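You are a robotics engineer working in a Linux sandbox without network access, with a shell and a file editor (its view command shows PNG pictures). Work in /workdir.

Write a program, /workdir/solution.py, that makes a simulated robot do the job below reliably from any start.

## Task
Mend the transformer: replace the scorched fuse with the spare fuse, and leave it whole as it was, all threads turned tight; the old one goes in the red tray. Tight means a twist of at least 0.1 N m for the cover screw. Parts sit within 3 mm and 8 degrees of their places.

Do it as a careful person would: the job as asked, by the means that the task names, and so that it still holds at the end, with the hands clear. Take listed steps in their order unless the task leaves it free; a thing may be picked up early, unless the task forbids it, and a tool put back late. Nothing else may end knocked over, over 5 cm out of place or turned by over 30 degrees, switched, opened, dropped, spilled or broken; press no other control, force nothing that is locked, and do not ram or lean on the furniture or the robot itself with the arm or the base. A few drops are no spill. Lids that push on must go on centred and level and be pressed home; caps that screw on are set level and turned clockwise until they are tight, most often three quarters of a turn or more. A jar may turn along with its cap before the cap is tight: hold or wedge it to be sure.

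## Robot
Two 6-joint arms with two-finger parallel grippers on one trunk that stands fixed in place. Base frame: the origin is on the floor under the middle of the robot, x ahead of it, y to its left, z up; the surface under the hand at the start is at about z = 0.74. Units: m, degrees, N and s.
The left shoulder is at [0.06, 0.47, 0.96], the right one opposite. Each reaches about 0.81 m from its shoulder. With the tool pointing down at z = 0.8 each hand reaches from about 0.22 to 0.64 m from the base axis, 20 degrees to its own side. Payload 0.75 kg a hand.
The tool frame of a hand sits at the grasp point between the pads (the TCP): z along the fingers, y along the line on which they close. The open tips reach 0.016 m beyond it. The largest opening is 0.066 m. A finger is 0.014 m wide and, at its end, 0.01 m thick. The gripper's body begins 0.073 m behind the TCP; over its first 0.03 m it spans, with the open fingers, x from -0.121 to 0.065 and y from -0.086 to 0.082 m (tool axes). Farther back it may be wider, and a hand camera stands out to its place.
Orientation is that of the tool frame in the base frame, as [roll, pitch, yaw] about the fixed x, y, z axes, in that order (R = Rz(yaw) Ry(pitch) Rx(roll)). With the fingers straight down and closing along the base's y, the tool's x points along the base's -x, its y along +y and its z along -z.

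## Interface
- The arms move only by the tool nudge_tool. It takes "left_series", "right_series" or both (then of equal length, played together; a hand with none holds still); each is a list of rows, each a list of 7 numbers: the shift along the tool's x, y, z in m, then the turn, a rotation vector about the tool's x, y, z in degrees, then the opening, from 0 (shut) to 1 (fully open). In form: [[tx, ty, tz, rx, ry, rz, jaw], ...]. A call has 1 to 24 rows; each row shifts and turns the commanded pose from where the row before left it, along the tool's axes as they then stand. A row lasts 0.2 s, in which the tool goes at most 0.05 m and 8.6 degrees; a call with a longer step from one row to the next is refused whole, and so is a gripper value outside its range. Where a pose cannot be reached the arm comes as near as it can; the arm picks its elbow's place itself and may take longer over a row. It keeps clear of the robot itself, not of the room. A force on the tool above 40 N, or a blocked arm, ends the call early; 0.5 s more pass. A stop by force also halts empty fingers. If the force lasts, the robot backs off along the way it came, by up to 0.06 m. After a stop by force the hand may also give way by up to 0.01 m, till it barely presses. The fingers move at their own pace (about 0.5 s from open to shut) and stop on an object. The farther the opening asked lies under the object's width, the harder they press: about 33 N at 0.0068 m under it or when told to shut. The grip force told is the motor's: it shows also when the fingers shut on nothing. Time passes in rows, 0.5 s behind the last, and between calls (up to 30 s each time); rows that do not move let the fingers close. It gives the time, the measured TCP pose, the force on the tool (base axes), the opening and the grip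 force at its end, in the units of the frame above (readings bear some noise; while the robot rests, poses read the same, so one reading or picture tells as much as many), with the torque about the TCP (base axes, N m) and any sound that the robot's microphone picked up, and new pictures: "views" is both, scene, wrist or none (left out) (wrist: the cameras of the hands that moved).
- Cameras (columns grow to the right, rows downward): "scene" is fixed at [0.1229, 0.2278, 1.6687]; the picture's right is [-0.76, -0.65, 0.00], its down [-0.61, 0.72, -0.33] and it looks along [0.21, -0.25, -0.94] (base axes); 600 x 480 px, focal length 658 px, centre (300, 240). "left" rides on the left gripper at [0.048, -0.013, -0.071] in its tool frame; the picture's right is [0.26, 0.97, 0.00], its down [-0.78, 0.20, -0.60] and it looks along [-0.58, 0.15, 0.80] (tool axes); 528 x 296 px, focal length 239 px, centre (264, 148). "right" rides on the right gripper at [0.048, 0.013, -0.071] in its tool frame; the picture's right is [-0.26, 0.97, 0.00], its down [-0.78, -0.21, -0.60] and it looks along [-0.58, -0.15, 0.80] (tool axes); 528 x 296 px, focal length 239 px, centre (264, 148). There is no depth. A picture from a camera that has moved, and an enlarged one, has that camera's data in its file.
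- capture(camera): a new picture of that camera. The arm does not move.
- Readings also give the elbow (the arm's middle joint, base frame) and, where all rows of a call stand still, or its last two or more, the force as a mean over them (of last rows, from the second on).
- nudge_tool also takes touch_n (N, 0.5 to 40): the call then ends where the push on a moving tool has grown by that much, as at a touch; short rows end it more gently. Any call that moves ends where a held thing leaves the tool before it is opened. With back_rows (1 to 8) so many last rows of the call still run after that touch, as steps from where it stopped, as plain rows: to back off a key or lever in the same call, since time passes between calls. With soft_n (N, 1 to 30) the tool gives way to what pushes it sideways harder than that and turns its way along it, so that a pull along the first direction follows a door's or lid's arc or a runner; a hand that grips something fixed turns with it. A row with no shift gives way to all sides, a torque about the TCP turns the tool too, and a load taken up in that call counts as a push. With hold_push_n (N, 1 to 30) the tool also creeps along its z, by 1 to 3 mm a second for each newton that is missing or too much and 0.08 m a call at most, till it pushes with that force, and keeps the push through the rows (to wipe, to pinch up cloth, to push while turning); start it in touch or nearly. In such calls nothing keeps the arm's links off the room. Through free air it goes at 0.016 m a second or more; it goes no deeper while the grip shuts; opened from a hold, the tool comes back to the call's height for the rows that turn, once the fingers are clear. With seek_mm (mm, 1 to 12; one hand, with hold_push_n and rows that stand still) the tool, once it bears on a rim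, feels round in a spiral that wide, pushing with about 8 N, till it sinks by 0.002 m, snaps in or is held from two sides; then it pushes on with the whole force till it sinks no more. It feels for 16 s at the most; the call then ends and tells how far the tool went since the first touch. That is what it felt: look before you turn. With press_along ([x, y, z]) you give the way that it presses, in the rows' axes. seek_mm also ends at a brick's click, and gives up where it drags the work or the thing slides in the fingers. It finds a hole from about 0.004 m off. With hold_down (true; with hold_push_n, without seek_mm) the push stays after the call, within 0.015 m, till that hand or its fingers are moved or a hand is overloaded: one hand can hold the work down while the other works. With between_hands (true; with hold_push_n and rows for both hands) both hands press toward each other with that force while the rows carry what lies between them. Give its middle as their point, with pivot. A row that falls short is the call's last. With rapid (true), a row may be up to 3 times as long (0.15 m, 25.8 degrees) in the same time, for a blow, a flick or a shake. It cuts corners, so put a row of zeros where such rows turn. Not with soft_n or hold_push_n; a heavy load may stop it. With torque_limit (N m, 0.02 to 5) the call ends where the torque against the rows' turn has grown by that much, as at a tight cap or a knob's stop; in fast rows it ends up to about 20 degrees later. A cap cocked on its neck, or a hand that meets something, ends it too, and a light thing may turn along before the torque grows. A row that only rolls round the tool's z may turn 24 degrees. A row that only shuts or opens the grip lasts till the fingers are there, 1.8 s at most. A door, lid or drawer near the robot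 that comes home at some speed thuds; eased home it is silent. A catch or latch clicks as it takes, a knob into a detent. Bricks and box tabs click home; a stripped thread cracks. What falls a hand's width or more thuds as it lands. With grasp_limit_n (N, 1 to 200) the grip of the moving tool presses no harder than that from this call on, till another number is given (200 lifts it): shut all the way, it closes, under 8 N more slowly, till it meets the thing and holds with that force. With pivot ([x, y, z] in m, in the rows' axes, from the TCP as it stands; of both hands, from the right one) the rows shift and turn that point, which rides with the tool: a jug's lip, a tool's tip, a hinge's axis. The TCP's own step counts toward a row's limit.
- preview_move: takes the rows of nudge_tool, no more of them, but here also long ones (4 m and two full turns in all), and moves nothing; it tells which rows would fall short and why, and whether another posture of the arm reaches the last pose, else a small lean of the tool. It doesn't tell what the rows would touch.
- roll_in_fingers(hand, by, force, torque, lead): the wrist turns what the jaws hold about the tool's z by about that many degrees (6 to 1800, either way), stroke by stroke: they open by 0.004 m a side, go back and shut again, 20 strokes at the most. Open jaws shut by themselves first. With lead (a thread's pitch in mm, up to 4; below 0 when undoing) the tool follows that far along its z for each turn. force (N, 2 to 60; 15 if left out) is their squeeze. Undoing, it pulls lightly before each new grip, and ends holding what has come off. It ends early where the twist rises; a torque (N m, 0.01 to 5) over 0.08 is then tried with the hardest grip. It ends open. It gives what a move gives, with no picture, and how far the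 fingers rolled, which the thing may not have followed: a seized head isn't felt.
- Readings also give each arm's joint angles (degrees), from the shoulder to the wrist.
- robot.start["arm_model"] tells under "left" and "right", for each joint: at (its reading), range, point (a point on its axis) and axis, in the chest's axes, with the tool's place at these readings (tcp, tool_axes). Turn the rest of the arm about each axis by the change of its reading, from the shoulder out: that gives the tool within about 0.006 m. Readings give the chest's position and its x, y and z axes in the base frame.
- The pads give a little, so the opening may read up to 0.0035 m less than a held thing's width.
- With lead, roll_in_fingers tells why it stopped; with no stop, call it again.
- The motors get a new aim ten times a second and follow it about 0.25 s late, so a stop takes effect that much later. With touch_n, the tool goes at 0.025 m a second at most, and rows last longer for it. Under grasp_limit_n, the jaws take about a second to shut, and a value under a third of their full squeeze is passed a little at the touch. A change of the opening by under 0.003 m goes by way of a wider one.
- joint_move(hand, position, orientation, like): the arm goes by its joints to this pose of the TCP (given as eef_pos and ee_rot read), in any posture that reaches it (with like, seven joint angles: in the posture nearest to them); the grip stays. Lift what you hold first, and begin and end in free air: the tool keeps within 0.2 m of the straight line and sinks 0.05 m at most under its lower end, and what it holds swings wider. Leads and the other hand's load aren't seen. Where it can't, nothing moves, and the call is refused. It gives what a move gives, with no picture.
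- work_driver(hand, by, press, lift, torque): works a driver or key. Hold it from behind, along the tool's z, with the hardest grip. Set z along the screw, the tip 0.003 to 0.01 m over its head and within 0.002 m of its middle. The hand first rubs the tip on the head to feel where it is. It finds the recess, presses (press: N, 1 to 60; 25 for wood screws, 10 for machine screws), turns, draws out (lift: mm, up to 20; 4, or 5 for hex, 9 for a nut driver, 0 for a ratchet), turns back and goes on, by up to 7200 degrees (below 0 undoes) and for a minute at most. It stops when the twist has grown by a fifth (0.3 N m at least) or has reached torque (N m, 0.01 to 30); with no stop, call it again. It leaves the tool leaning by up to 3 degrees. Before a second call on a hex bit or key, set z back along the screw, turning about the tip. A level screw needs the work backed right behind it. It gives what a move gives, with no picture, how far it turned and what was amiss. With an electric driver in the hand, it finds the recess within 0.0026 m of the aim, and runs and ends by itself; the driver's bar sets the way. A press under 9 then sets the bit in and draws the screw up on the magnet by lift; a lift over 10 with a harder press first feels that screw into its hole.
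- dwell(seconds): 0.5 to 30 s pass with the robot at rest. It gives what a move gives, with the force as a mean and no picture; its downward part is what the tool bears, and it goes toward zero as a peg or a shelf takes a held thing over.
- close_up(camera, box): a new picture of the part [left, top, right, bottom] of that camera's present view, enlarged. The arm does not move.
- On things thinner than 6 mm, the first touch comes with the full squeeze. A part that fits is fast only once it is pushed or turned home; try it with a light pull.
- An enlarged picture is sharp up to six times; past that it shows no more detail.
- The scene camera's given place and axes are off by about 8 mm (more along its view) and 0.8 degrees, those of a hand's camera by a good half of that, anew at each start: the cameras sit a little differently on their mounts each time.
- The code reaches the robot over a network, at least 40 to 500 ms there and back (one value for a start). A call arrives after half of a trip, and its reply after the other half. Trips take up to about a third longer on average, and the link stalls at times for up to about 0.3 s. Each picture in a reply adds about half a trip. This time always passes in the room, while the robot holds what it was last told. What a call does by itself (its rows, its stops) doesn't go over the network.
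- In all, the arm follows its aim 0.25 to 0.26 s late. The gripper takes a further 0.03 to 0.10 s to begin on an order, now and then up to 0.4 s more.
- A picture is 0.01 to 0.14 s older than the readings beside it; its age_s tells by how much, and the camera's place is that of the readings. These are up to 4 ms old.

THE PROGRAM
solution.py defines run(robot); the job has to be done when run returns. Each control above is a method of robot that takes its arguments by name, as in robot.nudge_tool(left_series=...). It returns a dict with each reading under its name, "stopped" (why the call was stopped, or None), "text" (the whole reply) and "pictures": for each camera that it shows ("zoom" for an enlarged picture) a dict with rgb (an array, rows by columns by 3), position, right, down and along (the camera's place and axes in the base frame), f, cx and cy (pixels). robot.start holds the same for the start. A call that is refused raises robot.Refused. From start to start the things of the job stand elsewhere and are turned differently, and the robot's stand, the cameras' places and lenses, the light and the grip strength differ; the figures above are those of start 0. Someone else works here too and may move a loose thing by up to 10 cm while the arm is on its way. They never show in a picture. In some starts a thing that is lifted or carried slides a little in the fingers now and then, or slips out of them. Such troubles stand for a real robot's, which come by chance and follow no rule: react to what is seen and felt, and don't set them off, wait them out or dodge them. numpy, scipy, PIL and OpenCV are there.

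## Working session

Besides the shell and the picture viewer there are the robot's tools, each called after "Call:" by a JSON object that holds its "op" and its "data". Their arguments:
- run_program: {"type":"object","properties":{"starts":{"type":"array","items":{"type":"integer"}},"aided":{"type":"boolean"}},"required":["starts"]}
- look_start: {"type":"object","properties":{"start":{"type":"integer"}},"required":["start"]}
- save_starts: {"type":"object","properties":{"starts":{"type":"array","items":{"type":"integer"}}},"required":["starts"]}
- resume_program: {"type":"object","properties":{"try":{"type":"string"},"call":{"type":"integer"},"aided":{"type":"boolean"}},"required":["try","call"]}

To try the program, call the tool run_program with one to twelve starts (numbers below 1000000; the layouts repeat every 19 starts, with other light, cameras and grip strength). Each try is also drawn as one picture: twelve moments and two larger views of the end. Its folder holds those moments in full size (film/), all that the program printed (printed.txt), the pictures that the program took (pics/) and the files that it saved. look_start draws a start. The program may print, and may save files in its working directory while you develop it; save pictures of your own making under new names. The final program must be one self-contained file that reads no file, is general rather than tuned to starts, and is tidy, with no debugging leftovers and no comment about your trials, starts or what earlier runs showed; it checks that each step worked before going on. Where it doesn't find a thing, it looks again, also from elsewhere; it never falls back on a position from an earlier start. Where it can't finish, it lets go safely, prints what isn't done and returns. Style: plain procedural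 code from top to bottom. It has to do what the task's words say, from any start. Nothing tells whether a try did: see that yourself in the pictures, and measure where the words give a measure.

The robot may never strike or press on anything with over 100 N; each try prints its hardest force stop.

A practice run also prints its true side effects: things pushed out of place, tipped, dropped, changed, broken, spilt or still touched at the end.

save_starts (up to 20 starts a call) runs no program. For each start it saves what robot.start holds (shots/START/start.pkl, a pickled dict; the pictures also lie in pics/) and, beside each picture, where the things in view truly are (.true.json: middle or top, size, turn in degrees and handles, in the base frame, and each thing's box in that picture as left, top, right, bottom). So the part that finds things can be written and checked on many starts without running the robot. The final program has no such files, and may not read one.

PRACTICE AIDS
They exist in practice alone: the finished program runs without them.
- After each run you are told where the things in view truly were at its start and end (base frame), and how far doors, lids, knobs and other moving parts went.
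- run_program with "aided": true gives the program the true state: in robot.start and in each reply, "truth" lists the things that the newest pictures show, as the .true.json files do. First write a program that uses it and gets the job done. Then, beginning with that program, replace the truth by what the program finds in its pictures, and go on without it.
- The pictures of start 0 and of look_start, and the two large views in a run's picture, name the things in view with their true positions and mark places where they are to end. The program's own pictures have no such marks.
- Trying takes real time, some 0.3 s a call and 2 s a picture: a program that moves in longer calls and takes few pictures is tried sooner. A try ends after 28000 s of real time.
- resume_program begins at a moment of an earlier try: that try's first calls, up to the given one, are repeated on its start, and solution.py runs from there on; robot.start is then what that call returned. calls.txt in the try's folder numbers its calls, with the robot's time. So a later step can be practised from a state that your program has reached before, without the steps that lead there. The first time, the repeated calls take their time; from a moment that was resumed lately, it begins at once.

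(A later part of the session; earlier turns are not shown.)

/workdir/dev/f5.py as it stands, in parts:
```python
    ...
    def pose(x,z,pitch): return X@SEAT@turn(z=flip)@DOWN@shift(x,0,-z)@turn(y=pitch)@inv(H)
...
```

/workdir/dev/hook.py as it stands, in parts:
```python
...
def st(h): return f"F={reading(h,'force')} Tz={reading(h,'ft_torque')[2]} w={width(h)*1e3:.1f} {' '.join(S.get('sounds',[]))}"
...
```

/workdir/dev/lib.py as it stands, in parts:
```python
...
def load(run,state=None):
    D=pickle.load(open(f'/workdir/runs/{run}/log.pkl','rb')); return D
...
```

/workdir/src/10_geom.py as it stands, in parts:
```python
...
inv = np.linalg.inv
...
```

View /workdir/tmp/v.png

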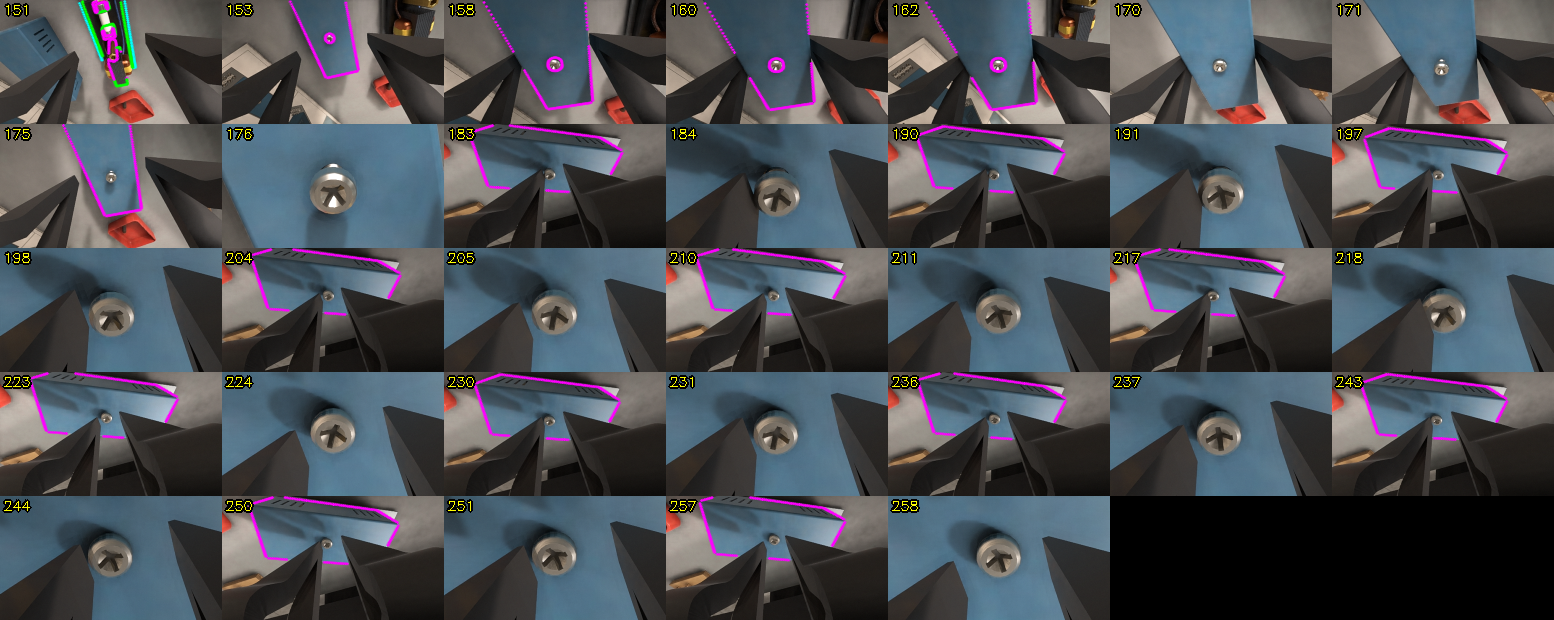

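```bash
cd /workdir; cat > dev/a22.py <<'E'
exec(open('/workdir/dev/lib.py').read())
runs=sorted(glob.glob('runs/01[567]_*'))
A=[]
for run in runs:
    D=pickle.load(open(run+'/log.pkl','rb')); st=D['start']
    for h in ('left','right'):
        m=st['arm_model'][h]; qp=np.array(st[h+'_joint angles'])[J6]; R=[]
        for l in D['log']:
            s=l['state']; q=np.array(s[h+'_joint angles'])[J6]
            if np.abs(q-qp).max()<0.05: continue
            J=fk(m,q)[2]; tau=J.T@np.r_[s[h+'_force'],s[h+'_ft_torque']]
            p,Rm=pose(h,s); pc,Rc=l['cmd'][h]; e=np.degrees(np.linalg.solve(J,np.r_[pc-p,rv(Rc@Rm.T)]))
            R.append(np.r_[tau,e,q-qp,q]); qp=q
        R=np.array(R); A.append(R)
        big=abs(R[:,12:18])>1.5
        f=[np.median((-R[:,j]*np.sign(R[:,12+j]))[big[:,j]]) if big[:,j].any() else np.nan for j in range(6)]
        if len(A)<17: print(run[-7:],h[0],len(R),np.array(f))
for r in A[3][:9]: print(r[:6],r[6:12],r[12:18].round(0))
for j in range(6):
    x=np.concatenate([r[:,j]-r[:,j].mean() for r in A]); y=np.concatenate([r[:,6+j]-r[:,6+j].mean() for r in A]); k=abs(y)<2.5
    a=(x[k]@y[k])/(x[k]@x[k]); print(j,'deg per Nm',round(a,3),'resid',(y-a*x)[k].std().round(3),'sd',y[k].std().round(3))
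E
python3 dev/a22.py
```

```text
start24 l 10 [-0.1  -0.45  2.47  0.12 -2.   -0.  ]
start24 r 11 [-0.15 -0.53  2.    0.07 -1.64 -0.01]
start35 l 11 [-0.2   0.3   2.37  0.16 -0.1  -0.01]
start35 r 10 [-0.19  0.63  1.64  0.14  0.23  0.  ]
start19 l 10 [-0.09  0.02  2.02  0.23 -0.16 -0.03]
start19 r 10 [-0.08 -0.13  3.03  0.06 -1.73 -0.01]
start20 l 11 [ 0.07  0.25  2.73  0.29 -1.28 -0.01]
start20 r 10 [-0.11 -0.49  2.79  0.1  -0.4   0.03]
start21 l 11 [-0.26 -0.18  2.    0.23 -0.19 -0.  ]
start21 r 9 [0.01 0.12 2.88 0.07 0.03 0.01]
start22 l 10 [-0.19  0.05  2.48  0.03 -0.73  0.02]
start22 r 11 [-0.25  0.92  1.94  0.16 -0.53  0.01]
start23 l 11 [ 0.1   0.12  1.93  0.15 -0.26 -0.02]
start23 r 10 [-0.11  0.28  1.32 -0.15  0.    0.01]
start25 l 11 [-0.27 -0.11  1.84  0.11 -1.46  0.02]
start25 r 10 [-0.07 -0.04  2.33  0.2  -0.29 -0.01]
[-0.24  1.95  1.64 -0.01  0.12 -0.  ] [-0.04 -0.59 -0.35  0.09  0.17 -0.02] [  0.   0. -18.   0.  18.   0.]
[-0.29  0.38 -2.23 -0.08 -1.88  0.01] [ 0.03 -0.67  0.55 -0.04  0.48 -0.24] [-20. -24.  31.   9.  11. -18.]
[ 0.53  0.47  2.71 -0.29  1.66  0.  ] [-0.16  0.5   0.1   0.26 -0.17 -0.11] [ 22.  20. -28.   7.   2.  24.]
[ 0.09 -0.88  0.31  0.14  0.74  0.01] [-0.1   0.18  0.38  0.5  -0.27 -0.39] [ 24.   3.   8. -17. -26. -50.]
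[ 0.05 -1.94 -1.16 -0.11  0.23 -0.05] [-0.11  0.6  -0.01  0.83  0.01 -0.57] [ -0.   6.  14.   0. -19.  -0.]
[-0.29  2.05  0.64 -0.21 -0.78 -0.03] [-0.36 -1.28 -0.24  0.67  0.02 -0.3 ] [  0.  -4. -19.   0.  23.  -0.]
[ 0.15 -0.16 -2.37  0.14 -1.72  0.01] [ 0.11 -0.48  0.03 -0.18  0.67  0.41] [-44. -40.  44.   2.  -5.  25.]
[ 0.12 -0.08 -2.52  0.09 -1.56  0.02] [ 0.09 -0.16 -0.28 -0.26  0.71  0.2 ] [ 0. -0.  0.  0.  0.  0.]
[ 0.12  0.04 -1.78  0.1  -1.18  0.01] [ 0.12 -0.13 -0.34 -0.31  0.66  0.13] [-0. -0.  0.  0.  0.  0.]
0 deg per Nm 0.045 resid 0.296 sd 0.296
1 deg per Nm -0.154 resid 0.537 sd 0.557
2 deg per Nm -0.112 resid 0.599 sd 0.641
3 deg per Nm -1.185 resid 0.439 sd 0.471
4 deg per Nm -0.039 resid 0.509 sd 0.511
5 deg per Nm 0.93 resid 0.436 sd 0.437
```

```bash
cd /workdir; cat > dev/a22.py <<'E'
exec(open('/workdir/dev/lib.py').read())
runs=sorted(glob.glob('runs/01[567]_*'))
A=[]
for run in runs:
    D=pickle.load(open(run+'/log.pkl','rb')); st=D['start']
    for h in ('left','right'):
        m=st['arm_model'][h]; qp=np.array(st[h+'_joint angles'])[J6]; R=[]
        for l in D['log']:
            s=l['state']; q=np.array(s[h+'_joint angles'])[J6]
            if np.abs(q-qp).max()<0.05: continue
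            p,Rt,J,P=fk(m,q); R.append(dict(J=J,P=P,p=p,F=np.array(s[h+'_force']),T=np.array(s[h+'_ft_torque']),dq=q-qp,q=q)); qp=q
        A.append(R)
# which linear map explains F: F = M(q) @ (f*sign(dq))
def maps(r):
    J=r['J']; Jw=np.cross(J[3:].T,r['P'][4]-r['P']).T
    out={'full':np.linalg.inv(J.T)[:3],'pos':np.linalg.pinv(J[:3].T),'wrist':np.linalg.pinv(Jw.T)}
    for lam in (0.01,0.03,0.1):
        out[f'damp{lam}']=(np.linalg.solve(J@J.T+lam**2*np.eye(6),J))[:3]
    return out
for name in maps(A[0][0]):
    X=[];Y=[]
    for R in A:
        for r in R:
            if (abs(r['dq'][[1,2,4]])>2).all(): X.append(maps(r)[name]*-np.tanh(r['dq']/0.5)); Y.append(r['F'])
    X=np.vstack(X);Y=np.concatenate(Y); f=np.linalg.lstsq(X,Y,rcond=None)[0]; print(name,f,(Y-X@f).std().round(2),Y.std().round(2),len(Y))
X=[];Y=[]
for R in A:
    for r in R:
        if (abs(r['dq'][[1,2,4]])>2).all(): X.append(np.linalg.inv(r['J'].T)[3:]*-np.tanh(r['dq']/0.5)); Y.append(r['T'])
X=np.vstack(X);Y=np.concatenate(Y); f=np.linalg.lstsq(X,Y,rcond=None)[0]; print('T',f,(Y-X@f).std().round(2),Y.std().round(2))
for r in A[5][:9]: print(r['F'],r['T'],r['dq'].round(0),(r['J'][:3].T@r['F']).round(1),(r['J'][3:].T@r['T']).round(2))
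E
python3 dev/a22.py
```

```text
full [-0.05  0.35 -0.06  1.01  0.18  0.23] 4.79 5.56 663
pos [   -0.14     1.42     3.42    -0.14     0.33 -1279.77] 2.88 5.56 663
wrist [  0.07   0.39   0.04 195.78   0.    -8.1 ] 4.75 5.56 663
damp0.01 [-0.    0.66  0.3  -0.04 -0.24  0.15] 3.96 5.56 663
damp0.03 [ 0.12  1.29  0.76 -1.82  0.12 -0.01] 2.49 5.56 663
damp0.1 [0.04 1.95 1.69 0.97 0.23 0.07] 2.52 5.56 663
T [-0.01 -0.01  0.01  0.09  0.03  0.01] 0.14 0.16
[-6.2 -9.1 -5. ] [ 0.18 -0.07  0.  ] [ 0.  0. -2.  0.  2.  0.] [-0.3  1.1  3.3 -0.1  2.2  0. ] [ 0.   -0.19 -0.19  0.05 -0.19 -0.  ]
[8.6 4.7 1.7] [-0.05 -0.24  0.  ] [-29. -21.  28.   9.  12. -27.] [-0.1  0.7 -2.2  0.2 -1.7 -0. ] [ 0.   -0.2  -0.2  -0.14 -0.2   0.02]
[-8.5 -8.2 -6. ] [ 0.05 -0.22 -0.05] [ 22.  20. -28.   7.   2.  24.] [ 0.7  0.9  3.2 -0.2  2.   0. ] [-0.05 -0.19 -0.19 -0.13 -0.19  0.03]
[ -4.6 -11.7  -3.1] [-0.16  0.21  0.03] [ 22.  16. -13. -17. -17. -49.] [-0.2  1.1  3.1 -0.1  2.5 -0. ] [ 0.03  0.23  0.23  0.13  0.23 -0.03]
[-0.1  1.4  3.7] [-0.2  -0.01  0.05] [  0.   2.  17.   0. -21.   0.] [ 0.3 -2.  -1.4  0.1 -0.3 -0. ] [ 0.05  0.18  0.18 -0.1   0.18 -0.05]
[ -5.3 -14.1  -4.7] [ 0.11 -0.02  0.  ] [  0.  -1. -23.   0.  25.  -0.] [-0.3  1.5  3.7 -0.1  3.  -0. ] [ 0.   -0.11 -0.11  0.02 -0.11 -0.  ]
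[7.  3.  2.1] [ 0.03 -0.22  0.01] [-41. -50.  63.   0. -12.  26.] [-0.1  0.1 -2.3 -0.1 -1.5 -0. ] [ 0.01 -0.21 -0.21 -0.07 -0.21 -0.01]
[7.1 3.1 2.2] [-0.02  0.14  0.  ] [-0. -0.  0.  0. -0.  0.] [-0.1  0.1 -2.4 -0.  -1.5 -0. ] [0.   0.13 0.13 0.04 0.13 0.  ]
[5.9 2.2 1.9] [ 0.01  0.13 -0.04] [0. 0. 0. 0. 0. 0.] [-0.2  0.  -1.9 -0.1 -1.2  0. ] [-0.04  0.11  0.11  0.07  0.11  0.04]
```

```bash
cd /workdir && ls && ls dev src runs && cat mk.sh && cat src/10_geom.py src/20_models.py
```

```text
dev
mk.sh
pics
runs
shots
solution.py
src
start0
tmp
dev:
a1.py
a10.py
a11.py
a12.py
a2.py
a20.py
a21.py
a22.py
a3.py
a4.py
a5.py
a6.py
a7.py
a8.py
a9.py
b1.py
b2.py
b3.py
b4.py
b5.py
base0.py
ctl.py
ctl2.py
e1.py
e10.py
e2.py
e3.py
e4.py
e5.py
e6.py
e7.py
e8.py
e9.py
f1.py
f2.py
f3.py
f4.py
f5.py
f6.py
fing.py
hook.py
kin.py
lib.py
mfit.py
models.py
off.py
sv.py
util.py
vis0.py
vis1.py
vis2.py

runs:
002_start2
003_start14
003_start4
004_start13
004_start14
004_start4
005_start13
005_start14
005_start4
006_start4
007_start4
008_start4
009_start4
010_start4
011_start4
012_start4
013_start4
014_start4
015_start24
015_start35
016_start19
016_start20
016_start21
016_start22
016_start23
016_start25
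016_start26
016_start27
016_start28
017_start29
017_start30
017_start31
017_start32
017_start33
017_start34
017_start36
017_start37
018_start4
019_start4
020_start4
021_start4
022_start4
023_start4

src:
10_geom.py
20_models.py
30_vision.py
40_detect.py
50_arm.py
#!/bin/bash
cd /workdir; cat src/[1-8]*.py dev/hook.py "$@" > solution.py; python3 -m pyflakes solution.py 2>/dev/null | grep -v -e redefinition -e 'imported but' | head; python3 -c "import ast;ast.parse(open('/workdir/solution.py').read())"
"""Replace the transformer's scorched fuse with the spare one and close it again."""
import cv2
import numpy as np
from scipy.spatial import ConvexHull
from scipy.spatial.transform import Rotation

TABLE = 0.74
MM = 0.001
HANDS = ("left", "right")
S = {}  # the robot, its newest readings and what is known of the table

inv = np.linalg.inv
norm = np.linalg.norm


class Failed(Exception):
    """A step could not be completed."""


# ---------------------------------------------------------------- poses (4 x 4 matrices)

def rot(vector):
    return Rotation.from_rotvec(vector).as_matrix()


def rotvec(R):
    return Rotation.from_matrix(R).as_rotvec()


def frame(R=None, p=(0, 0, 0)):
    T = np.eye(4)
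    T[:3, 3] = p
    if R is not None:
        T[:3, :3] = R
    return T


def shift(x=0.0, y=0.0, z=0.0):
    return frame(p=(x, y, z))


def turn(x=0.0, y=0.0, z=0.0):
    """A turn given as a rotation vector in degrees."""
    return frame(rot(np.radians([x, y, z])))


def twist(x):
    return frame(rot(x[3:]), x[:3])


def untwist(T):
    return np.r_[T[:3, 3], rotvec(T[:3, :3])]


def at(T, points):
    return np.asarray(points) @ T[:3, :3].T + T[:3, 3]


def unit(v):
    return v / np.maximum(norm(v, axis=-1, keepdims=True), 1e-12)


def wrap(degrees):
    return (degrees + 180) % 360 - 180


def heading(T):
    return np.degrees(np.arctan2(T[1, 0], T[0, 0]))


def lean(T):
    return np.degrees(np.arccos(min(1.0, abs(T[2, 2]))))


def level(xy, z, yaw):
    return shift(xy[0], xy[1], z) @ turn(z=yaw)


DOWN = turn(x=180)  # fingers down, the tool's x along the frame's x


# ---------------------------------------------------------------- shapes of the things (mm)

WARMTH = {"brass": 2, "copper": 2, "wood": 2, "red": 3, "orange": 3, "blue": -2}
LIGHTNESS = {"black": 0, "iron": 1, "plate": 2, "metal": 2, "white": 4}


def corners(x0, x1, y0, y1, z0, z1, r=0.0):
    (x0, x1), (y0, y1) = sorted((x0, x1)), sorted((y0, y1))
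    return np.array([[x, y, z] for x in (x0 + r, x1 - r) for y in (y0 + r, y1 - r) for z in (z0 + r, z1 - r)])


def prism(r, z0, z1, sides=20):
    angles = np.arange(sides) * 2 * np.pi / sides
    return np.array([[r * np.cos(a), r * np.sin(a), z] for a in angles for z in (z0, z1)])


def solid(points, stuff, r=0.0, outlined=True):
    """The convex hull of the points, rounded off by r."""
    planes = np.unique(ConvexHull(points * MM).equations.round(7), axis=0)
    planes[:, 3] -= r * MM
    return dict(points=points * MM, planes=planes, stuff=stuff, r=r * MM, outlined=outlined)


def block(x0, x1, y0, y1, z0, z1, stuff, r=0.0, outlined=True):
    return solid(corners(x0, x1, y0, y1, z0, z1, r), stuff, r, outlined)


def rounded_plan(x, y, r, z0, z1):
    return np.vstack([prism(r, z0, z1, 12) + [sx * (x - r), sy * (y - r), 0] for sx in (1, -1) for sy in (1, -1)])


def screw_head(rise=0.0):
    return solid(np.r_[prism(5.5, 0, 2.8), prism(4, 2.8, 4)] + [0, 0, rise / MM], "metal")


def finger_tip(width, side, length):
    return np.array([[x + dx * d, side * (width / MM / 2 + y + dy * d), 16 - d] for d in (0, length)
                     for x, dx in ((8.9, 0.206), (-0.9, -0.312)) for y, dy in ((0, 0.077), (1.45, 0.431))]) * MM


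# The transformer's frame: origin in the middle of the seated cover's top, x toward the terminal block.
SEAT = shift(37.4 * MM, 0, -28 * MM)  # the fuse in its clips
COVER = [block(-65.5, 65.5, -27, 27, -55, 0, "blue", 1.5)]
BASE = [block(-68, 96, -29, 29, -60, -55, "plate"),
        solid(np.r_[corners(-62.5, 62.5, -23.5, 23.5, -55, -49), corners(-60.3, 60.3, -21.3, 21.3, -49, -47)], "black"),
        solid(prism(5.7, -47, -3, 6), "brass"),
        block(-57.6, -11.2, -9, 9, -47, -8, "iron"),
        block(-53, -17, -21, 21, -45, -17, "copper", 6, outlined=False),
        block(73, 92, -22, 22, -55, -42, "white", outlined=False)]
for end in (1, -1):
    BASE += [block(37.4 + end * 10.2, 37.4 + end * 22.8, -8.1, 8.1, -47, -33, "white", 0.6),
             block(37.4 + end * 19.85, 37.4 + end * 21.75, -7.5, 7.5, -33, -26.3, "brass", 0.3),
             block(37.4 + end * 11.8, 37.4 + end * 20.3, 5.65, 7.5, -33, -26.3, "brass", 0.3),
             block(37.4 + end * 11.8, 37.4 + end * 20.3, -5.65, -7.5, -33, -26.3, "brass", 0.3)]
FUSE = [solid(prism(r, x0, x1)[:, [2, 0, 1]], stuff)
        for r, x0, x1, stuff in ((5.0, -10.4, 10.4, "white"), (5.3, 10.4, 19, "metal"), (5.3, -19, -10.4, "metal"))]
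BOARD = [block(-27.3, 62.7, -20, 20, -24, -12, "wood")]  # the fuse rest, from the middle of the fuse on it
TRAY = [solid(rounded_plan(55, 40, 10, -24, 0), "red")]
STAND = [block(-40, 40, -40, 40, -66, 0, "wood")]
```

```bash
cd /workdir && cat src/30_vision.py src/40_detect.py
```

```text
# ---------------------------------------------------------------- pictures

def nominal_mount(hand):
    side = 1 if hand == "right" else -1
    right, along = np.array([-0.2560 * side, 0.9667, 0]), np.array([-0.5762, -0.1526 * side, 0.8029])
    axes = Rotation.from_matrix(np.c_[right, np.cross(along, right), along]).as_matrix()
    return frame(axes, (0.048, 0.013 * side, -0.071))


def pixels(view, points):
    """Where points given in the camera's frame lie in the picture."""
    return points[..., :2] / np.maximum(points[..., 2:], 0.004) * view["f"] + [view["cx"] - 0.5, view["cy"] - 0.5]


def project(view, points):
    return pixels(view, at(inv(view["camera"]), points))


def ground(view, uv, z):
    """Where the ray through a pixel meets the height z."""
    ray = view["camera"][:3, :3] @ [(uv[0] + 0.5 - view["cx"]) / view["f"], (uv[1] + 0.5 - view["cy"]) / view["f"], 1]
    eye = view["camera"][:3, 3]
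    return eye + ray * (z - eye[2]) / min(ray[2], -1e-3)


def sample(image, uv):
    grid = np.asarray(uv, np.float32).reshape(-1, uv.shape[-2], 2)
    values = cv2.remap(image, grid[..., 0], grid[..., 1], cv2.INTER_LINEAR, borderMode=cv2.BORDER_REPLICATE)
    return values.reshape(uv.shape[:-1] + image.shape[2:])


def fill_hull(mask, uv):
    cv2.fillConvexPoly(mask, cv2.convexHull(np.round(uv).clip(-1e4, 1e4).astype(np.int32)), 1)


def make_view(picture, camera, tool=None, width=0.0):
    """A picture with its colours scaled so that the table is a grey of 1, and with the fingers masked."""
    view = dict(rgb=picture["rgb"], f=picture["f"], cx=picture["cx"], cy=picture["cy"], camera=camera, tool=tool)
    rgb = cv2.GaussianBlur(picture["rgb"].astype(np.float32), (0, 0), 0.8)
    few = rgb[::4, ::4].reshape(-1, 3)
    total = few.sum(1).clip(1)
    greyish = (abs(few[:, 0] - few[:, 2]) < 0.11 * total) & (total > 150) & (total < 690)
    colour = rgb / (np.median(few[greyish], 0) if greyish.sum() > 200 else np.float32(110))
    view["colour"] = colour
    view["traits"] = np.dstack([0.7 * colour[..., 0] + 0.3 * colour[..., 1] - colour[..., 2], 0.6 * colour.mean(2)])
    hidden = np.zeros(rgb.shape[:2], np.uint8)
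    if tool is not None:
        for side in (1, -1):
            fill_hull(hidden, project(view, at(tool, finger_tip(width, side, 62))))
    view["hidden"] = cv2.dilate(hidden, np.ones((7, 7), np.uint8))
    return view


def in_sight(view, uv):
    rows, columns = view["hidden"].shape
    seen = (uv[:, 0] > 3) & (uv[:, 0] < columns - 4) & (uv[:, 1] > 3) & (uv[:, 1] < rows - 4)
    seen[seen] = view["hidden"][uv[seen, 1].astype(int), uv[seen, 0].astype(int)] == 0
    return seen


def outward(normals, points):
    """Picture normals at points of the camera's frame, as directions square to the line of sight."""
    return np.c_[normals, -(normals * points[:, :2]).sum(1) / points[:, 2]]


def silhouette(view, T, part, spacing):
    """Points on the outline of one part, which T takes to the camera's frame, and their picture normals."""
    V = part["points"]
    C = at(T, V)
    uv = pixels(view, C)
    hull = cv2.convexHull(uv.astype(np.float32), returnPoints=False).ravel()
    a, b = hull, np.roll(hull, -1)
    length = norm(uv[b] - uv[a], axis=1)
    count = np.minimum(length / spacing + 0.7, 60).astype(int) * (np.minimum(C[a, 2], C[b, 2]) > 0.005)
    count *= np.minimum(a, b) < part.get("free_corners", len(V))
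    edge = np.repeat(np.arange(len(a)), count)
    along = (np.arange(len(edge)) - (np.cumsum(count) - count)[edge] + 0.5) / count[edge]
    points = V[a][edge] + along[:, None] * (V[b] - V[a])[edge]
    normals = unit(uv[b] - uv[a])[edge][:, ::-1] * [1, -1]
    return points + part["r"] * unit(outward(normals, at(T, points))) @ T[:3, :3], normals


def first_hit(model, eye, rays):
    """Which part each ray meets first; -1 for none."""
    nearest, index = np.full(len(rays), np.inf), np.full(len(rays), -1)
    for i, part in enumerate(model):
        slope = rays @ part["planes"][:, :3].T
        t = -(part["planes"][:, :3] @ eye + part["planes"][:, 3]) / np.where(abs(slope) < 1e-12, 1e-12, slope)
        enter, leave = np.where(slope < 0, t, 0).max(1), np.where(slope >= 0, t, np.inf).min(1)
        hit = (enter < leave) & (enter < nearest)
        nearest[hit], index[hit] = enter[hit], i
    return index


def contours(view, X, model, spacing=3.0, everywhere=False):
    """The edges that the model shows at the pose X: points, picture normals and the change of warmth
    and lightness to be expected across them (zeros where any change will do)."""
    T = inv(view["camera"]) @ X
    outlines = [(i, *silhouette(view, T, part, spacing)) for i, part in enumerate(model) if part["outlined"]]
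    owner = np.concatenate([np.full(len(points), i) for i, points, _ in outlines])
    points, normals = np.vstack([o[1] for o in outlines]), np.vstack([o[2] for o in outlines])
    C = at(T, points)
    side, eye = unit(outward(normals, C)), inv(T)[:3, 3]
    inner = first_hit(model, eye, (C - 0.3 * MM * side) @ T[:3, :3])
    outer = first_hit(model, eye, (C + 0.8 * MM * side) @ T[:3, :3])
    warm = np.array([WARMTH.get(part["stuff"], 0) for part in model] + [0])
    light = np.array([LIGHTNESS.get(part["stuff"], 2) for part in model] + [2])
    warmer, lighter = np.sign(warm[inner] - warm[outer]), np.sign(light[inner] - light[outer])
    expected = np.c_[warmer, lighter * (warmer == 0)]
    keep = (inner == owner) & (expected.any(1) | (outer < 0))
    if not everywhere:
        keep &= in_sight(view, pixels(view, C))
    return points[keep], normals[keep], expected[keep]


def contrast(inside, outside, expected, light=None):
    change = (inside - outside) / (((inside + outside)[..., 1:] / 2 if light is None else light) + 0.3)
    return np.where(expected.any(-1), (change * expected).sum(-1), norm(change, axis=-1))


def find_edges(view, uv, normals, expected, reach):
    """The offset along each normal to the best edge within reach (px), and its strength."""
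    t = np.arange(-np.ceil(reach) - 1, np.ceil(reach) + 1.01, 0.5)
    values = sample(view["traits"], uv[:, None] + normals[:, None] * t[:, None])
    g, t = contrast(values[:, :-4], values[:, 4:], expected[:, None], values[..., 1:].mean(1, keepdims=True)), t[2:-2]
    i, k = np.arange(len(uv)), np.argmax(g * (1 - 0.5 * (t / reach) ** 2), 1).clip(1, len(t) - 2)
    for _ in range(2):
        k = (k + (g[i, k + 1] > g[i, k]) - (g[i, k - 1] > g[i, k]).astype(int)).clip(1, len(t) - 2)
    a, b, c = g[i, k - 1], g[i, k], g[i, k + 1]
    offset = t[k] + 0.5 * np.clip(0.5 * (a - c) / np.minimum(a - 2 * b + c, -1e-9), -1, 1)
    return offset, b * (b >= np.maximum(a, c))


def fit(views, model, guess, spread, reaches=(8, 5, 3, 2, 2), edges=contours):
    """Move the model from the guess until its edges lie on those of the views.

    spread: how far the guess may be off (m and degrees, along and about the model's axes).
    Returns the pose and the share of the model's edges that were found."""
    prior = np.diag(1 / np.r_[spread[:3], np.radians(spread[3:])] ** 2)
    X, found, total = guess, 0, 0
    for reach in reaches:
        matches, total = [], 0
        for view in views:
            points, normals, expected = edges(view, X, model)
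            total += len(points)
            if len(points):
                zoom = max(1, view["f"] / 240) ** (0.8 if reach > 3 else 0.4) if view["tool"] is not None else 1
                uv = project(view, at(X, points))
                offset, strength = find_edges(view, uv, normals, expected, reach * zoom)
                k = strength > 0.03
                uv = uv + offset[:, None] * normals
                matches.append((view, points[k], normals[k], uv[k], zoom, np.minimum(strength[k] / 0.12, 1)))
        for _ in range(4):
            A, b, found = prior.copy(), -prior @ untwist(inv(guess) @ X), 0
            for view, points, normals, uv, zoom, weight in matches:
                T = inv(view["camera"]) @ X
                C = at(T, points)
                miss = ((uv - pixels(view, C)) * normals).sum(1) / zoom
                slope = (outward(normals, C) * view["f"] / zoom / C[:, 2:]) @ T[:3, :3]
                J = np.c_[slope, np.cross(points, slope)]
                w = weight / (1 + (miss / (0.3 * reach)) ** 2) ** 2 * min(1, 3 / reach)
                A += J.T @ (J * w[:, None])
                b += J.T @ (w * miss)
                found += (abs(miss) < 0.9).sum()
            X = X @ twist(np.linalg.solve(A, b))
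    return X, found / max(total, 20)


def search(view, model, guess, radius, yaws=(0,), scales=(1,)):
    """Try the model at the given turns all around the guess; returns the best pose and its score."""
    centre = np.vstack([part["points"] for part in model]).mean(0)
    C = at(inv(view["camera"]) @ guess, centre)
    if C[2] < 0.02:
        return guess, 0.0
    span = radius * view["f"] / C[2]
    step = max(1.5, span / 14)
    grid = np.arange(-span, span + 0.1, step)
    offsets = np.array([(u, v) for u in grid for v in grid if np.hypot(u, v) <= span + 0.1])
    traits = cv2.GaussianBlur(view["traits"], (0, 0), 0.4 * step)
    visible = cv2.copyMakeBorder(1 - view["hidden"][1:-1, 1:-1], 1, 1, 1, 1, cv2.BORDER_CONSTANT).astype(np.float32)
    size = np.ptp(project(view, at(guess, np.vstack([part["points"] for part in model]))), axis=0).max()
    eye, best = view["camera"][:3, 3], (0.0, guess, offsets[0] * 0)
    for yaw in yaws:
        for scale in scales:
            X = guess @ shift(*centre) @ turn(z=yaw) @ shift(*-centre)
            X = shift(*(at(X, centre) - eye) * (1 / scale - 1)) @ X
            points, normals, expected = contours(view, X, model, max(2.0, size / 30), everywhere=True)
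            if len(points) < 6:
                continue
            uv = project(view, at(X, points)) + offsets[:, None]
            g = contrast(sample(traits, uv - step * normals), sample(traits, uv + step * normals), expected)
            g = np.clip(g / 0.2, -0.5, 1) * np.where(expected.any(1), 1, 0.4)
            score = (g * sample(visible, uv)).mean(1)
            if score.max() > best[0]:
                best = (score.max(), X, offsets[score.argmax()])
    score, X, offset = best
    middle = at(X, centre)
    return shift(*ground(view, project(view, middle) + offset, middle[2]) - middle) @ X, score


def finger_edges(view, X, model):
    T = inv(view["camera"]) @ X
    points, normals = (np.vstack(a) for a in zip(*[silhouette(view, T, part, 3.0) for part in model]))
    return points, normals, np.tile([0, -1], (len(points), 1))


def calibrate(pictures, hand, width):
    """The hand camera's place on the gripper, from where the fingertips show in its pictures."""
    mount = nominal_mount(hand)
    view = make_view(dict(pictures[0], rgb=np.mean([p["rgb"] for p in pictures], 0)), mount)
    tips = [dict(points=finger_tip(width, side, 22), r=0.0, free_corners=4) for side in (1, -1)]
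    points, normals, expected = finger_edges(view, np.eye(4), tips)
    uv = project(view, points)
    offsets = np.array([(u, v) for u in range(-28, 29, 2) for v in range(-28, 29, 2)])
    C, fits = at(inv(mount), points).mean(0), []
    for scale in (0.88, 0.92, 0.96, 1, 1.04, 1.08, 1.12):
        moved = (uv - uv.mean(0)) * scale + uv.mean(0) + offsets[:, None]
        g = contrast(sample(view["traits"], moved - 2 * normals), sample(view["traits"], moved + 2 * normals), expected)
        du, dv = offsets[np.minimum(g, 0.2).mean(1).argmax()]
        guess = shift(*mount[:3, :3] @ ((C + np.array([du, dv, 0]) * C[2] / view["f"]) / scale - C))
        fits.append(fit([view], tips, guess, [6 * MM] * 3 + [0.3] * 3, (5, 4, 3, 2, 2), finger_edges))
    X, share = max(fits, key=lambda f: f[1])
    return inv(X) @ mount, share


# ---------------------------------------------------------------- finding things by colour and shape

# z: height of the model's origin; area: of the thing seen from above (m^2); period: of its symmetry (degrees)
THINGS = {"cover": dict(model=COVER, colour="blue", z=TABLE + 60 * MM, area=0.0071, period=180),
          "tray": dict(model=TRAY, colour="red", z=TABLE + 24 * MM, area=0.0088, period=180),
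          "rest": dict(model=BOARD + FUSE, colour="wood", z=TABLE + 24 * MM, area=0.0032, period=360),
          "stand": dict(model=STAND, colour="wood", z=TABLE + 66 * MM, area=0.0064, period=90)}


def colour_mask(view, name):
    c = view["colour"]
    total = c.sum(2) + 0.15
    r, g, b = (c[..., i] / total for i in range(3))
    if name == "blue":
        return b - r > 0.075
    if name == "red":
        return (r - g > 0.14) & (g - b < 0.09)
    return (r - b > 0.085) & (r - g < 0.16) & (g - b > 0.035)


def on_table(point):
    return 0.1 < point[0] < 0.75 and abs(point[1]) < 0.7


def shape_mask(view, X, parts):
    mask = np.zeros_like(view["hidden"])
    for part in parts:
        fill_hull(mask, project(view, at(X, part["points"])))
    return mask


def colour_match(view, X, model, mask):
    """How well the colour fills the thing's outline and stops there, from 0 to 1."""
    shape = shape_mask(view, X, model[:1])
    free = (view["hidden"] == 0) & (shape_mask(view, X, model[1:]) == 0)
    inside = (shape > 0) & free
    ring = (cv2.dilate(shape, np.ones((13, 13), np.uint8)) > cv2.dilate(shape, np.ones((7, 7), np.uint8))) & free
    if inside.sum() < 30 or ring.sum() < 30:
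        return 0.0
    return mask[inside].mean() * max(0.0, 1 - 2 * mask[ring].mean())


def sightings(view, name):
    """Every place where the view may show the thing, as (score, pose)."""
    thing = THINGS[name]
    model, mask = thing["model"], colour_mask(view, thing["colour"])
    middle = model[0]["points"].mean(0)
    count, _, stats, centres = cv2.connectedComponentsWithStats(
        cv2.morphologyEx(mask.astype(np.uint8), cv2.MORPH_OPEN, np.ones((3, 3), np.uint8)))
    found = []
    for i in range(1, count):
        spot = ground(view, centres[i], thing["z"] + middle[2])
        C = at(inv(view["camera"]), spot)
        size = stats[i, cv2.CC_STAT_AREA] * (C[2] / view["f"]) ** 2 / thing["area"]
        if not on_table(spot) or not 0.2 < size < 3.5:
            continue
        X, _ = search(view, model, shift(*spot - middle), 0.03, range(0, thing["period"], 12))
        X, share = fit([view], model, X, [0.02, 0.02, 0.008, 2, 2, 15], (6, 4, 3, 2))
        seen = len(contours(view, X, model)[0]) / max(1, len(contours(view, X, model, everywhere=True)[0]))
        found.append((share * np.sqrt(seen) * colour_match(view, X, model, mask), X))
    return found
```

```bash
cd /workdir && cat src/50_arm.py dev/hook.py
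```

```text
# ---------------------------------------------------------------- the arms

JOINTS = [0, 1, 3, 4, 5, 6]
SLACK = np.radians([0.22, 1.3, 0.4, 0.15, 0.3, 0.22])  # how far friction lets each joint's aim reverse unanswered
OPEN, NARROW, SHUT = 1.0, 0.3, 0.0
TIPS = 16 * MM  # from the TCP to the fingertips


def reading(hand, name):
    return S["now"][f"{hand}_{name}"]


def read_pose(hand):
    return frame(Rotation.from_euler("xyz", reading(hand, "ee_rot"), degrees=True).as_matrix(), reading(hand, "eef_pos"))


def tool(hand):
    """The tool's pose, corrected for what is known of the joints' zero errors."""
    return advanced(read_pose(hand), jacobian(hand) @ S["zero"][hand])


def width(hand):
    return reading(hand, "gripper_width")


def push(hand):
    """The upward force on the tool."""
    return reading(hand, "force")[2]


def heard(word):
    return any(word in line for line in S["sounds"])


def shoulder(hand):
    return np.array(S["model"][hand]["point"][1]) + S["now"]["chest position"]


def bearing(hand, point):
    """The direction from the shoulder to a point (degrees)."""
    d = point[:2] - shoulder(hand)[:2]
    return np.degrees(np.arctan2(d[1], d[0]))


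def wrist_roll(hand, T):
    """The last joint's angle at this pose of the tool."""
    return wrap(180 + bearing(hand, T[:3, 3]) - heading(T))


def stretch(hand, T):
    """How far the wrist is from the shoulder; the arm is straight at 0.61 m."""
    return norm(at(T, [0, 0, -0.2]) - shoulder(hand))


def within_reach(hand, T, limit=0.575):
    """The pose, leaned outward about the TCP as far as it takes to reach it."""
    a = np.radians(bearing(hand, T[:3, 3]))
    for angle in range(0, 46):
        leaned = frame(turn(angle * np.sin(a), -angle * np.cos(a))[:3, :3] @ T[:3, :3], T[:3, 3])
        if stretch(hand, leaned) <= limit:
            break
    return leaned


def jacobian(hand):
    model, T, points, axes = S["model"][hand], np.eye(4), [], []
    for j in JOINTS:
        point, axis = np.array(model["point"][j]), unit(np.array(model["axis"][j]))
        points.append(at(T, point))
        axes.append(T[:3, :3] @ axis)
        T = T @ shift(*point) @ turn(*axis * (reading(hand, "joint angles")[j] - model["at"][j])) @ shift(*-point)
    return np.r_[np.cross(axes, at(T, model["tcp"]) - np.array(points)).T, np.transpose(axes)]


def gap(A, B):
    """From pose A to pose B, in the base frame's axes."""
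    return np.r_[B[:3, 3] - A[:3, 3], rotvec(B[:3, :3] @ A[:3, :3].T)]


def advanced(T, d):
    return frame(rot(d[3:]) @ T[:3, :3], T[:3, 3] + d[:3])


def between(A, B, step=0.04, degrees=8.0):
    """Poses from A (left out) to B, no farther apart than a row may go."""
    d = gap(A, B)
    n = max(1, int(np.ceil(max(norm(d[:3]) / step, np.degrees(norm(d[3:])) / degrees))))
    return [advanced(A, d * k / n) for k in range(1, n + 1)]


def play(hand, path, **options):
    """Run through (pose, opening) pairs, the poses being relative to the hand's present aim.
    Returns why the arm stopped early, or None."""
    T, rows = np.eye(4), []
    for B, opening in path:
        x = untwist(inv(T) @ B)
        row = np.r_[x[:3].round(4), np.degrees(x[3:]).round(1)]
        T = T @ twist(np.r_[row[:3], np.radians(row[3:])])
        rows.append([*map(float, row), round(float(opening), 3)])
    S["sounds"] = []
    for i in range(0, len(rows), 24):
        S["now"] = S["robot"].nudge_tool(**{hand + "_series": rows[i:i + 24]}, **options)
        S["jaw"][hand] = rows[i:i + 24][-1][6]
        S["sounds"] += [line for line in S["now"]["text"].split("\n") if "heard" in line]
        if S["now"]["stopped"]:
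            say("STOPPED", S["now"]["stopped"])  #D
            break
    return S["now"]["stopped"]


def set_jaws(hand, opening, rows=2, **options):
    return play(hand, [(np.eye(4), opening)] * rows, **options)


def move(hand, goal, opening=None, via=(), step=0.04, rest=1, take_up=1.0, **options):
    """Take the hand from where it is measured to be to the goal, making up for the joints' friction."""
    opening = S["jaw"][hand] if opening is None else opening
    start, J = read_pose(hand), jacobian(hand)
    stations = [start] + [advanced(T, -J @ S["zero"][hand]) for T in (*via, goal)]
    wanted = np.linalg.solve(J, gap(*stations[-2:]))
    extra = (np.sign(wanted) * SLACK / 2 - S["slack"][hand]) * np.clip(abs(wanted) / np.radians(0.1), 0, 1) * take_up
    stations[-1] = advanced(stations[-1], J @ extra)
    poses = [T for A, B in zip(stations, stations[1:]) for T in between(A, B, step)]
    stopped = play(hand, [(inv(start) @ T, opening) for T in poses + poses[-1:] * rest], **options)
    done = np.linalg.solve(J, gap(stations[-2], read_pose(hand)))
    slack = np.clip(S["slack"][hand] + wanted + extra - done, -SLACK / 2, SLACK / 2)
    S["slack"][hand] = np.where(abs(done) > np.radians(0.3), np.sign(done) * SLACK / 2, slack)
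    return stopped


def settle(hand, goal, within=1 * MM, tries=3, opening=None):
    """Close in on the goal in free air; the height counts half."""
    for _ in range(tries):
        d = gap(tool(hand), goal)
        if norm(d[:3] * [1, 1, 0.5]) < within and norm(d[3:]) < np.radians(0.8):
            break
        move(hand, goal, opening, take_up=1.0 if norm(d[:3]) > 5 * MM else 0.7)


def hand_view(hand, picture=None):
    picture = picture or S["robot"].capture(camera=hand)["pictures"][hand]
    return make_view(picture, tool(hand) @ S["mount"][hand], tool(hand), width(hand))


def close_view(hand, point, size):
    """An enlarged picture about a point, at least size (m) high."""
    C = at(inv(tool(hand) @ S["mount"][hand]), point)
    lens = S["lens"][hand]
    full = np.array([lens["cx"], lens["cy"]])
    half = full * np.clip(size / 2 * lens["f"] / C[2] / full[1], 1 / 6, 1)
    middle = np.clip(pixels(lens, C), half, 2 * full - half)
    box = [int(round(b)) for b in (*(middle - half), *(middle + half))]
    return hand_view(hand, S["robot"].close_up(camera=hand, box=box)["pictures"]["zoom"])


def straighten(hand, X):
    """X is the seen pose of a thing that stands level: put its lean down to the wrist's zero errors."""
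    before, axes = tool(hand), jacobian(hand)[3:5, 3:5]
    error = np.cross(X[:3, 2], [0, 0, 1])[:2]
    S["zero"][hand][3:5] += np.linalg.solve(axes.T @ axes + 0.01 * np.eye(2), axes.T @ error)
    X = tool(hand) @ inv(before) @ X
    return level(X[:2, 3], X[2, 3], heading(X))


def locate(view, model, guess, radius, tilt=1.0, yaw=4):
    """Search round the guess, then fit; returns the pose and the share of its edges found."""
    X, _ = search(view, model, guess, radius, range(-yaw, yaw + 1, 4))
    X, share = fit([view], model, X, [max(radius, 4 * MM)] * 3 + [tilt, tilt, 4])
    say("locate", share, off(guess, X)); note(model=model, X=X)  #D
    return X, share


import pickle, time
np.set_printoptions(precision=2,suppress=True,linewidth=200)
K=np.array([1e3,1e3,1e3,57.3,57.3,57.3])
DEV=dict(n=0,truth={},views=[],n0=0)
class Spy:
    def __init__(s,r):
        s.r=r; s.start=r.start; s.Refused=r.Refused; s.see(r.start)
    def see(s,x):
        for t in x.get('truth',[]):
            if 'centre' in t: DEV['truth'][t['name']]=dict(t,n=DEV['n'])
    def __getattr__(s,k):
        f=getattr(s.r,k)
        def g(**kw):
            x=f(**kw)
            if k!='preview_move': DEV['n']+=1
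            s.see(x); return x
        return g
_make_view=make_view
def make_view(picture,camera,tool=None,width=0.0):
    v=_make_view(picture,camera,tool,width); v['n']=DEV['n']+DEV['n0']
    if tool is not None or picture['rgb'].shape[0]==480: DEV['views'].append(dict(n=v['n'],picture={k:picture[k] for k in('rgb','f','cx','cy')},camera=camera,tool=tool,width=width))
    return v
def say(*a):
    with open('out.txt','a') as f: print(DEV['n']+DEV['n0'],f"t{S['now']['clock']:.0f}" if 'now' in S else '',*[round(x,3) if isinstance(x,float) else x for x in a],file=f)
def note(**kw): DEV.setdefault('notes',[]).append(dict(n=DEV['n']+DEV['n0'],**kw))
def tr(*names):
    return ' '.join(f"[{n} {t['centre']} y{t['yaw']:.0f} t{t['tilt']}{'' if t['n']>=DEV['n']-1 else ' old'}]" for n in names for k,t in DEV['truth'].items() if k.endswith(n) or k.startswith(n+' fuse'))
def st(h): return f"F={reading(h,'force')} Tz={reading(h,'ft_torque')[2]} w={width(h)*1e3:.1f} {' '.join(S.get('sounds',[]))}"
def off(A,B): return (untwist(inv(A)@B)*K).round(1)
def mark(name,**kw):
    pickle.dump(dict(S={k:v for k,v in S.items() if k not in('robot','now')},n=DEV['n']+DEV['n0'],**kw),open(f'state_{name}.pkl','wb')); say('MARK',name)
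def resume(robot,run,name):
    D=pickle.load(open(f'/workdir/runs/{run}/state_{name}.pkl','rb')); S.update(D['S']); S['robot']=robot; S['now']=robot.start; DEV['n0']=D['n']; return D
def dump(): pickle.dump(dict(views=DEV['views'],notes=DEV.get('notes',[])),open('views.pkl','wb'))
def spied(f):
    def g(robot):
        try: f(Spy(robot))
        finally: dump()
    return g
```

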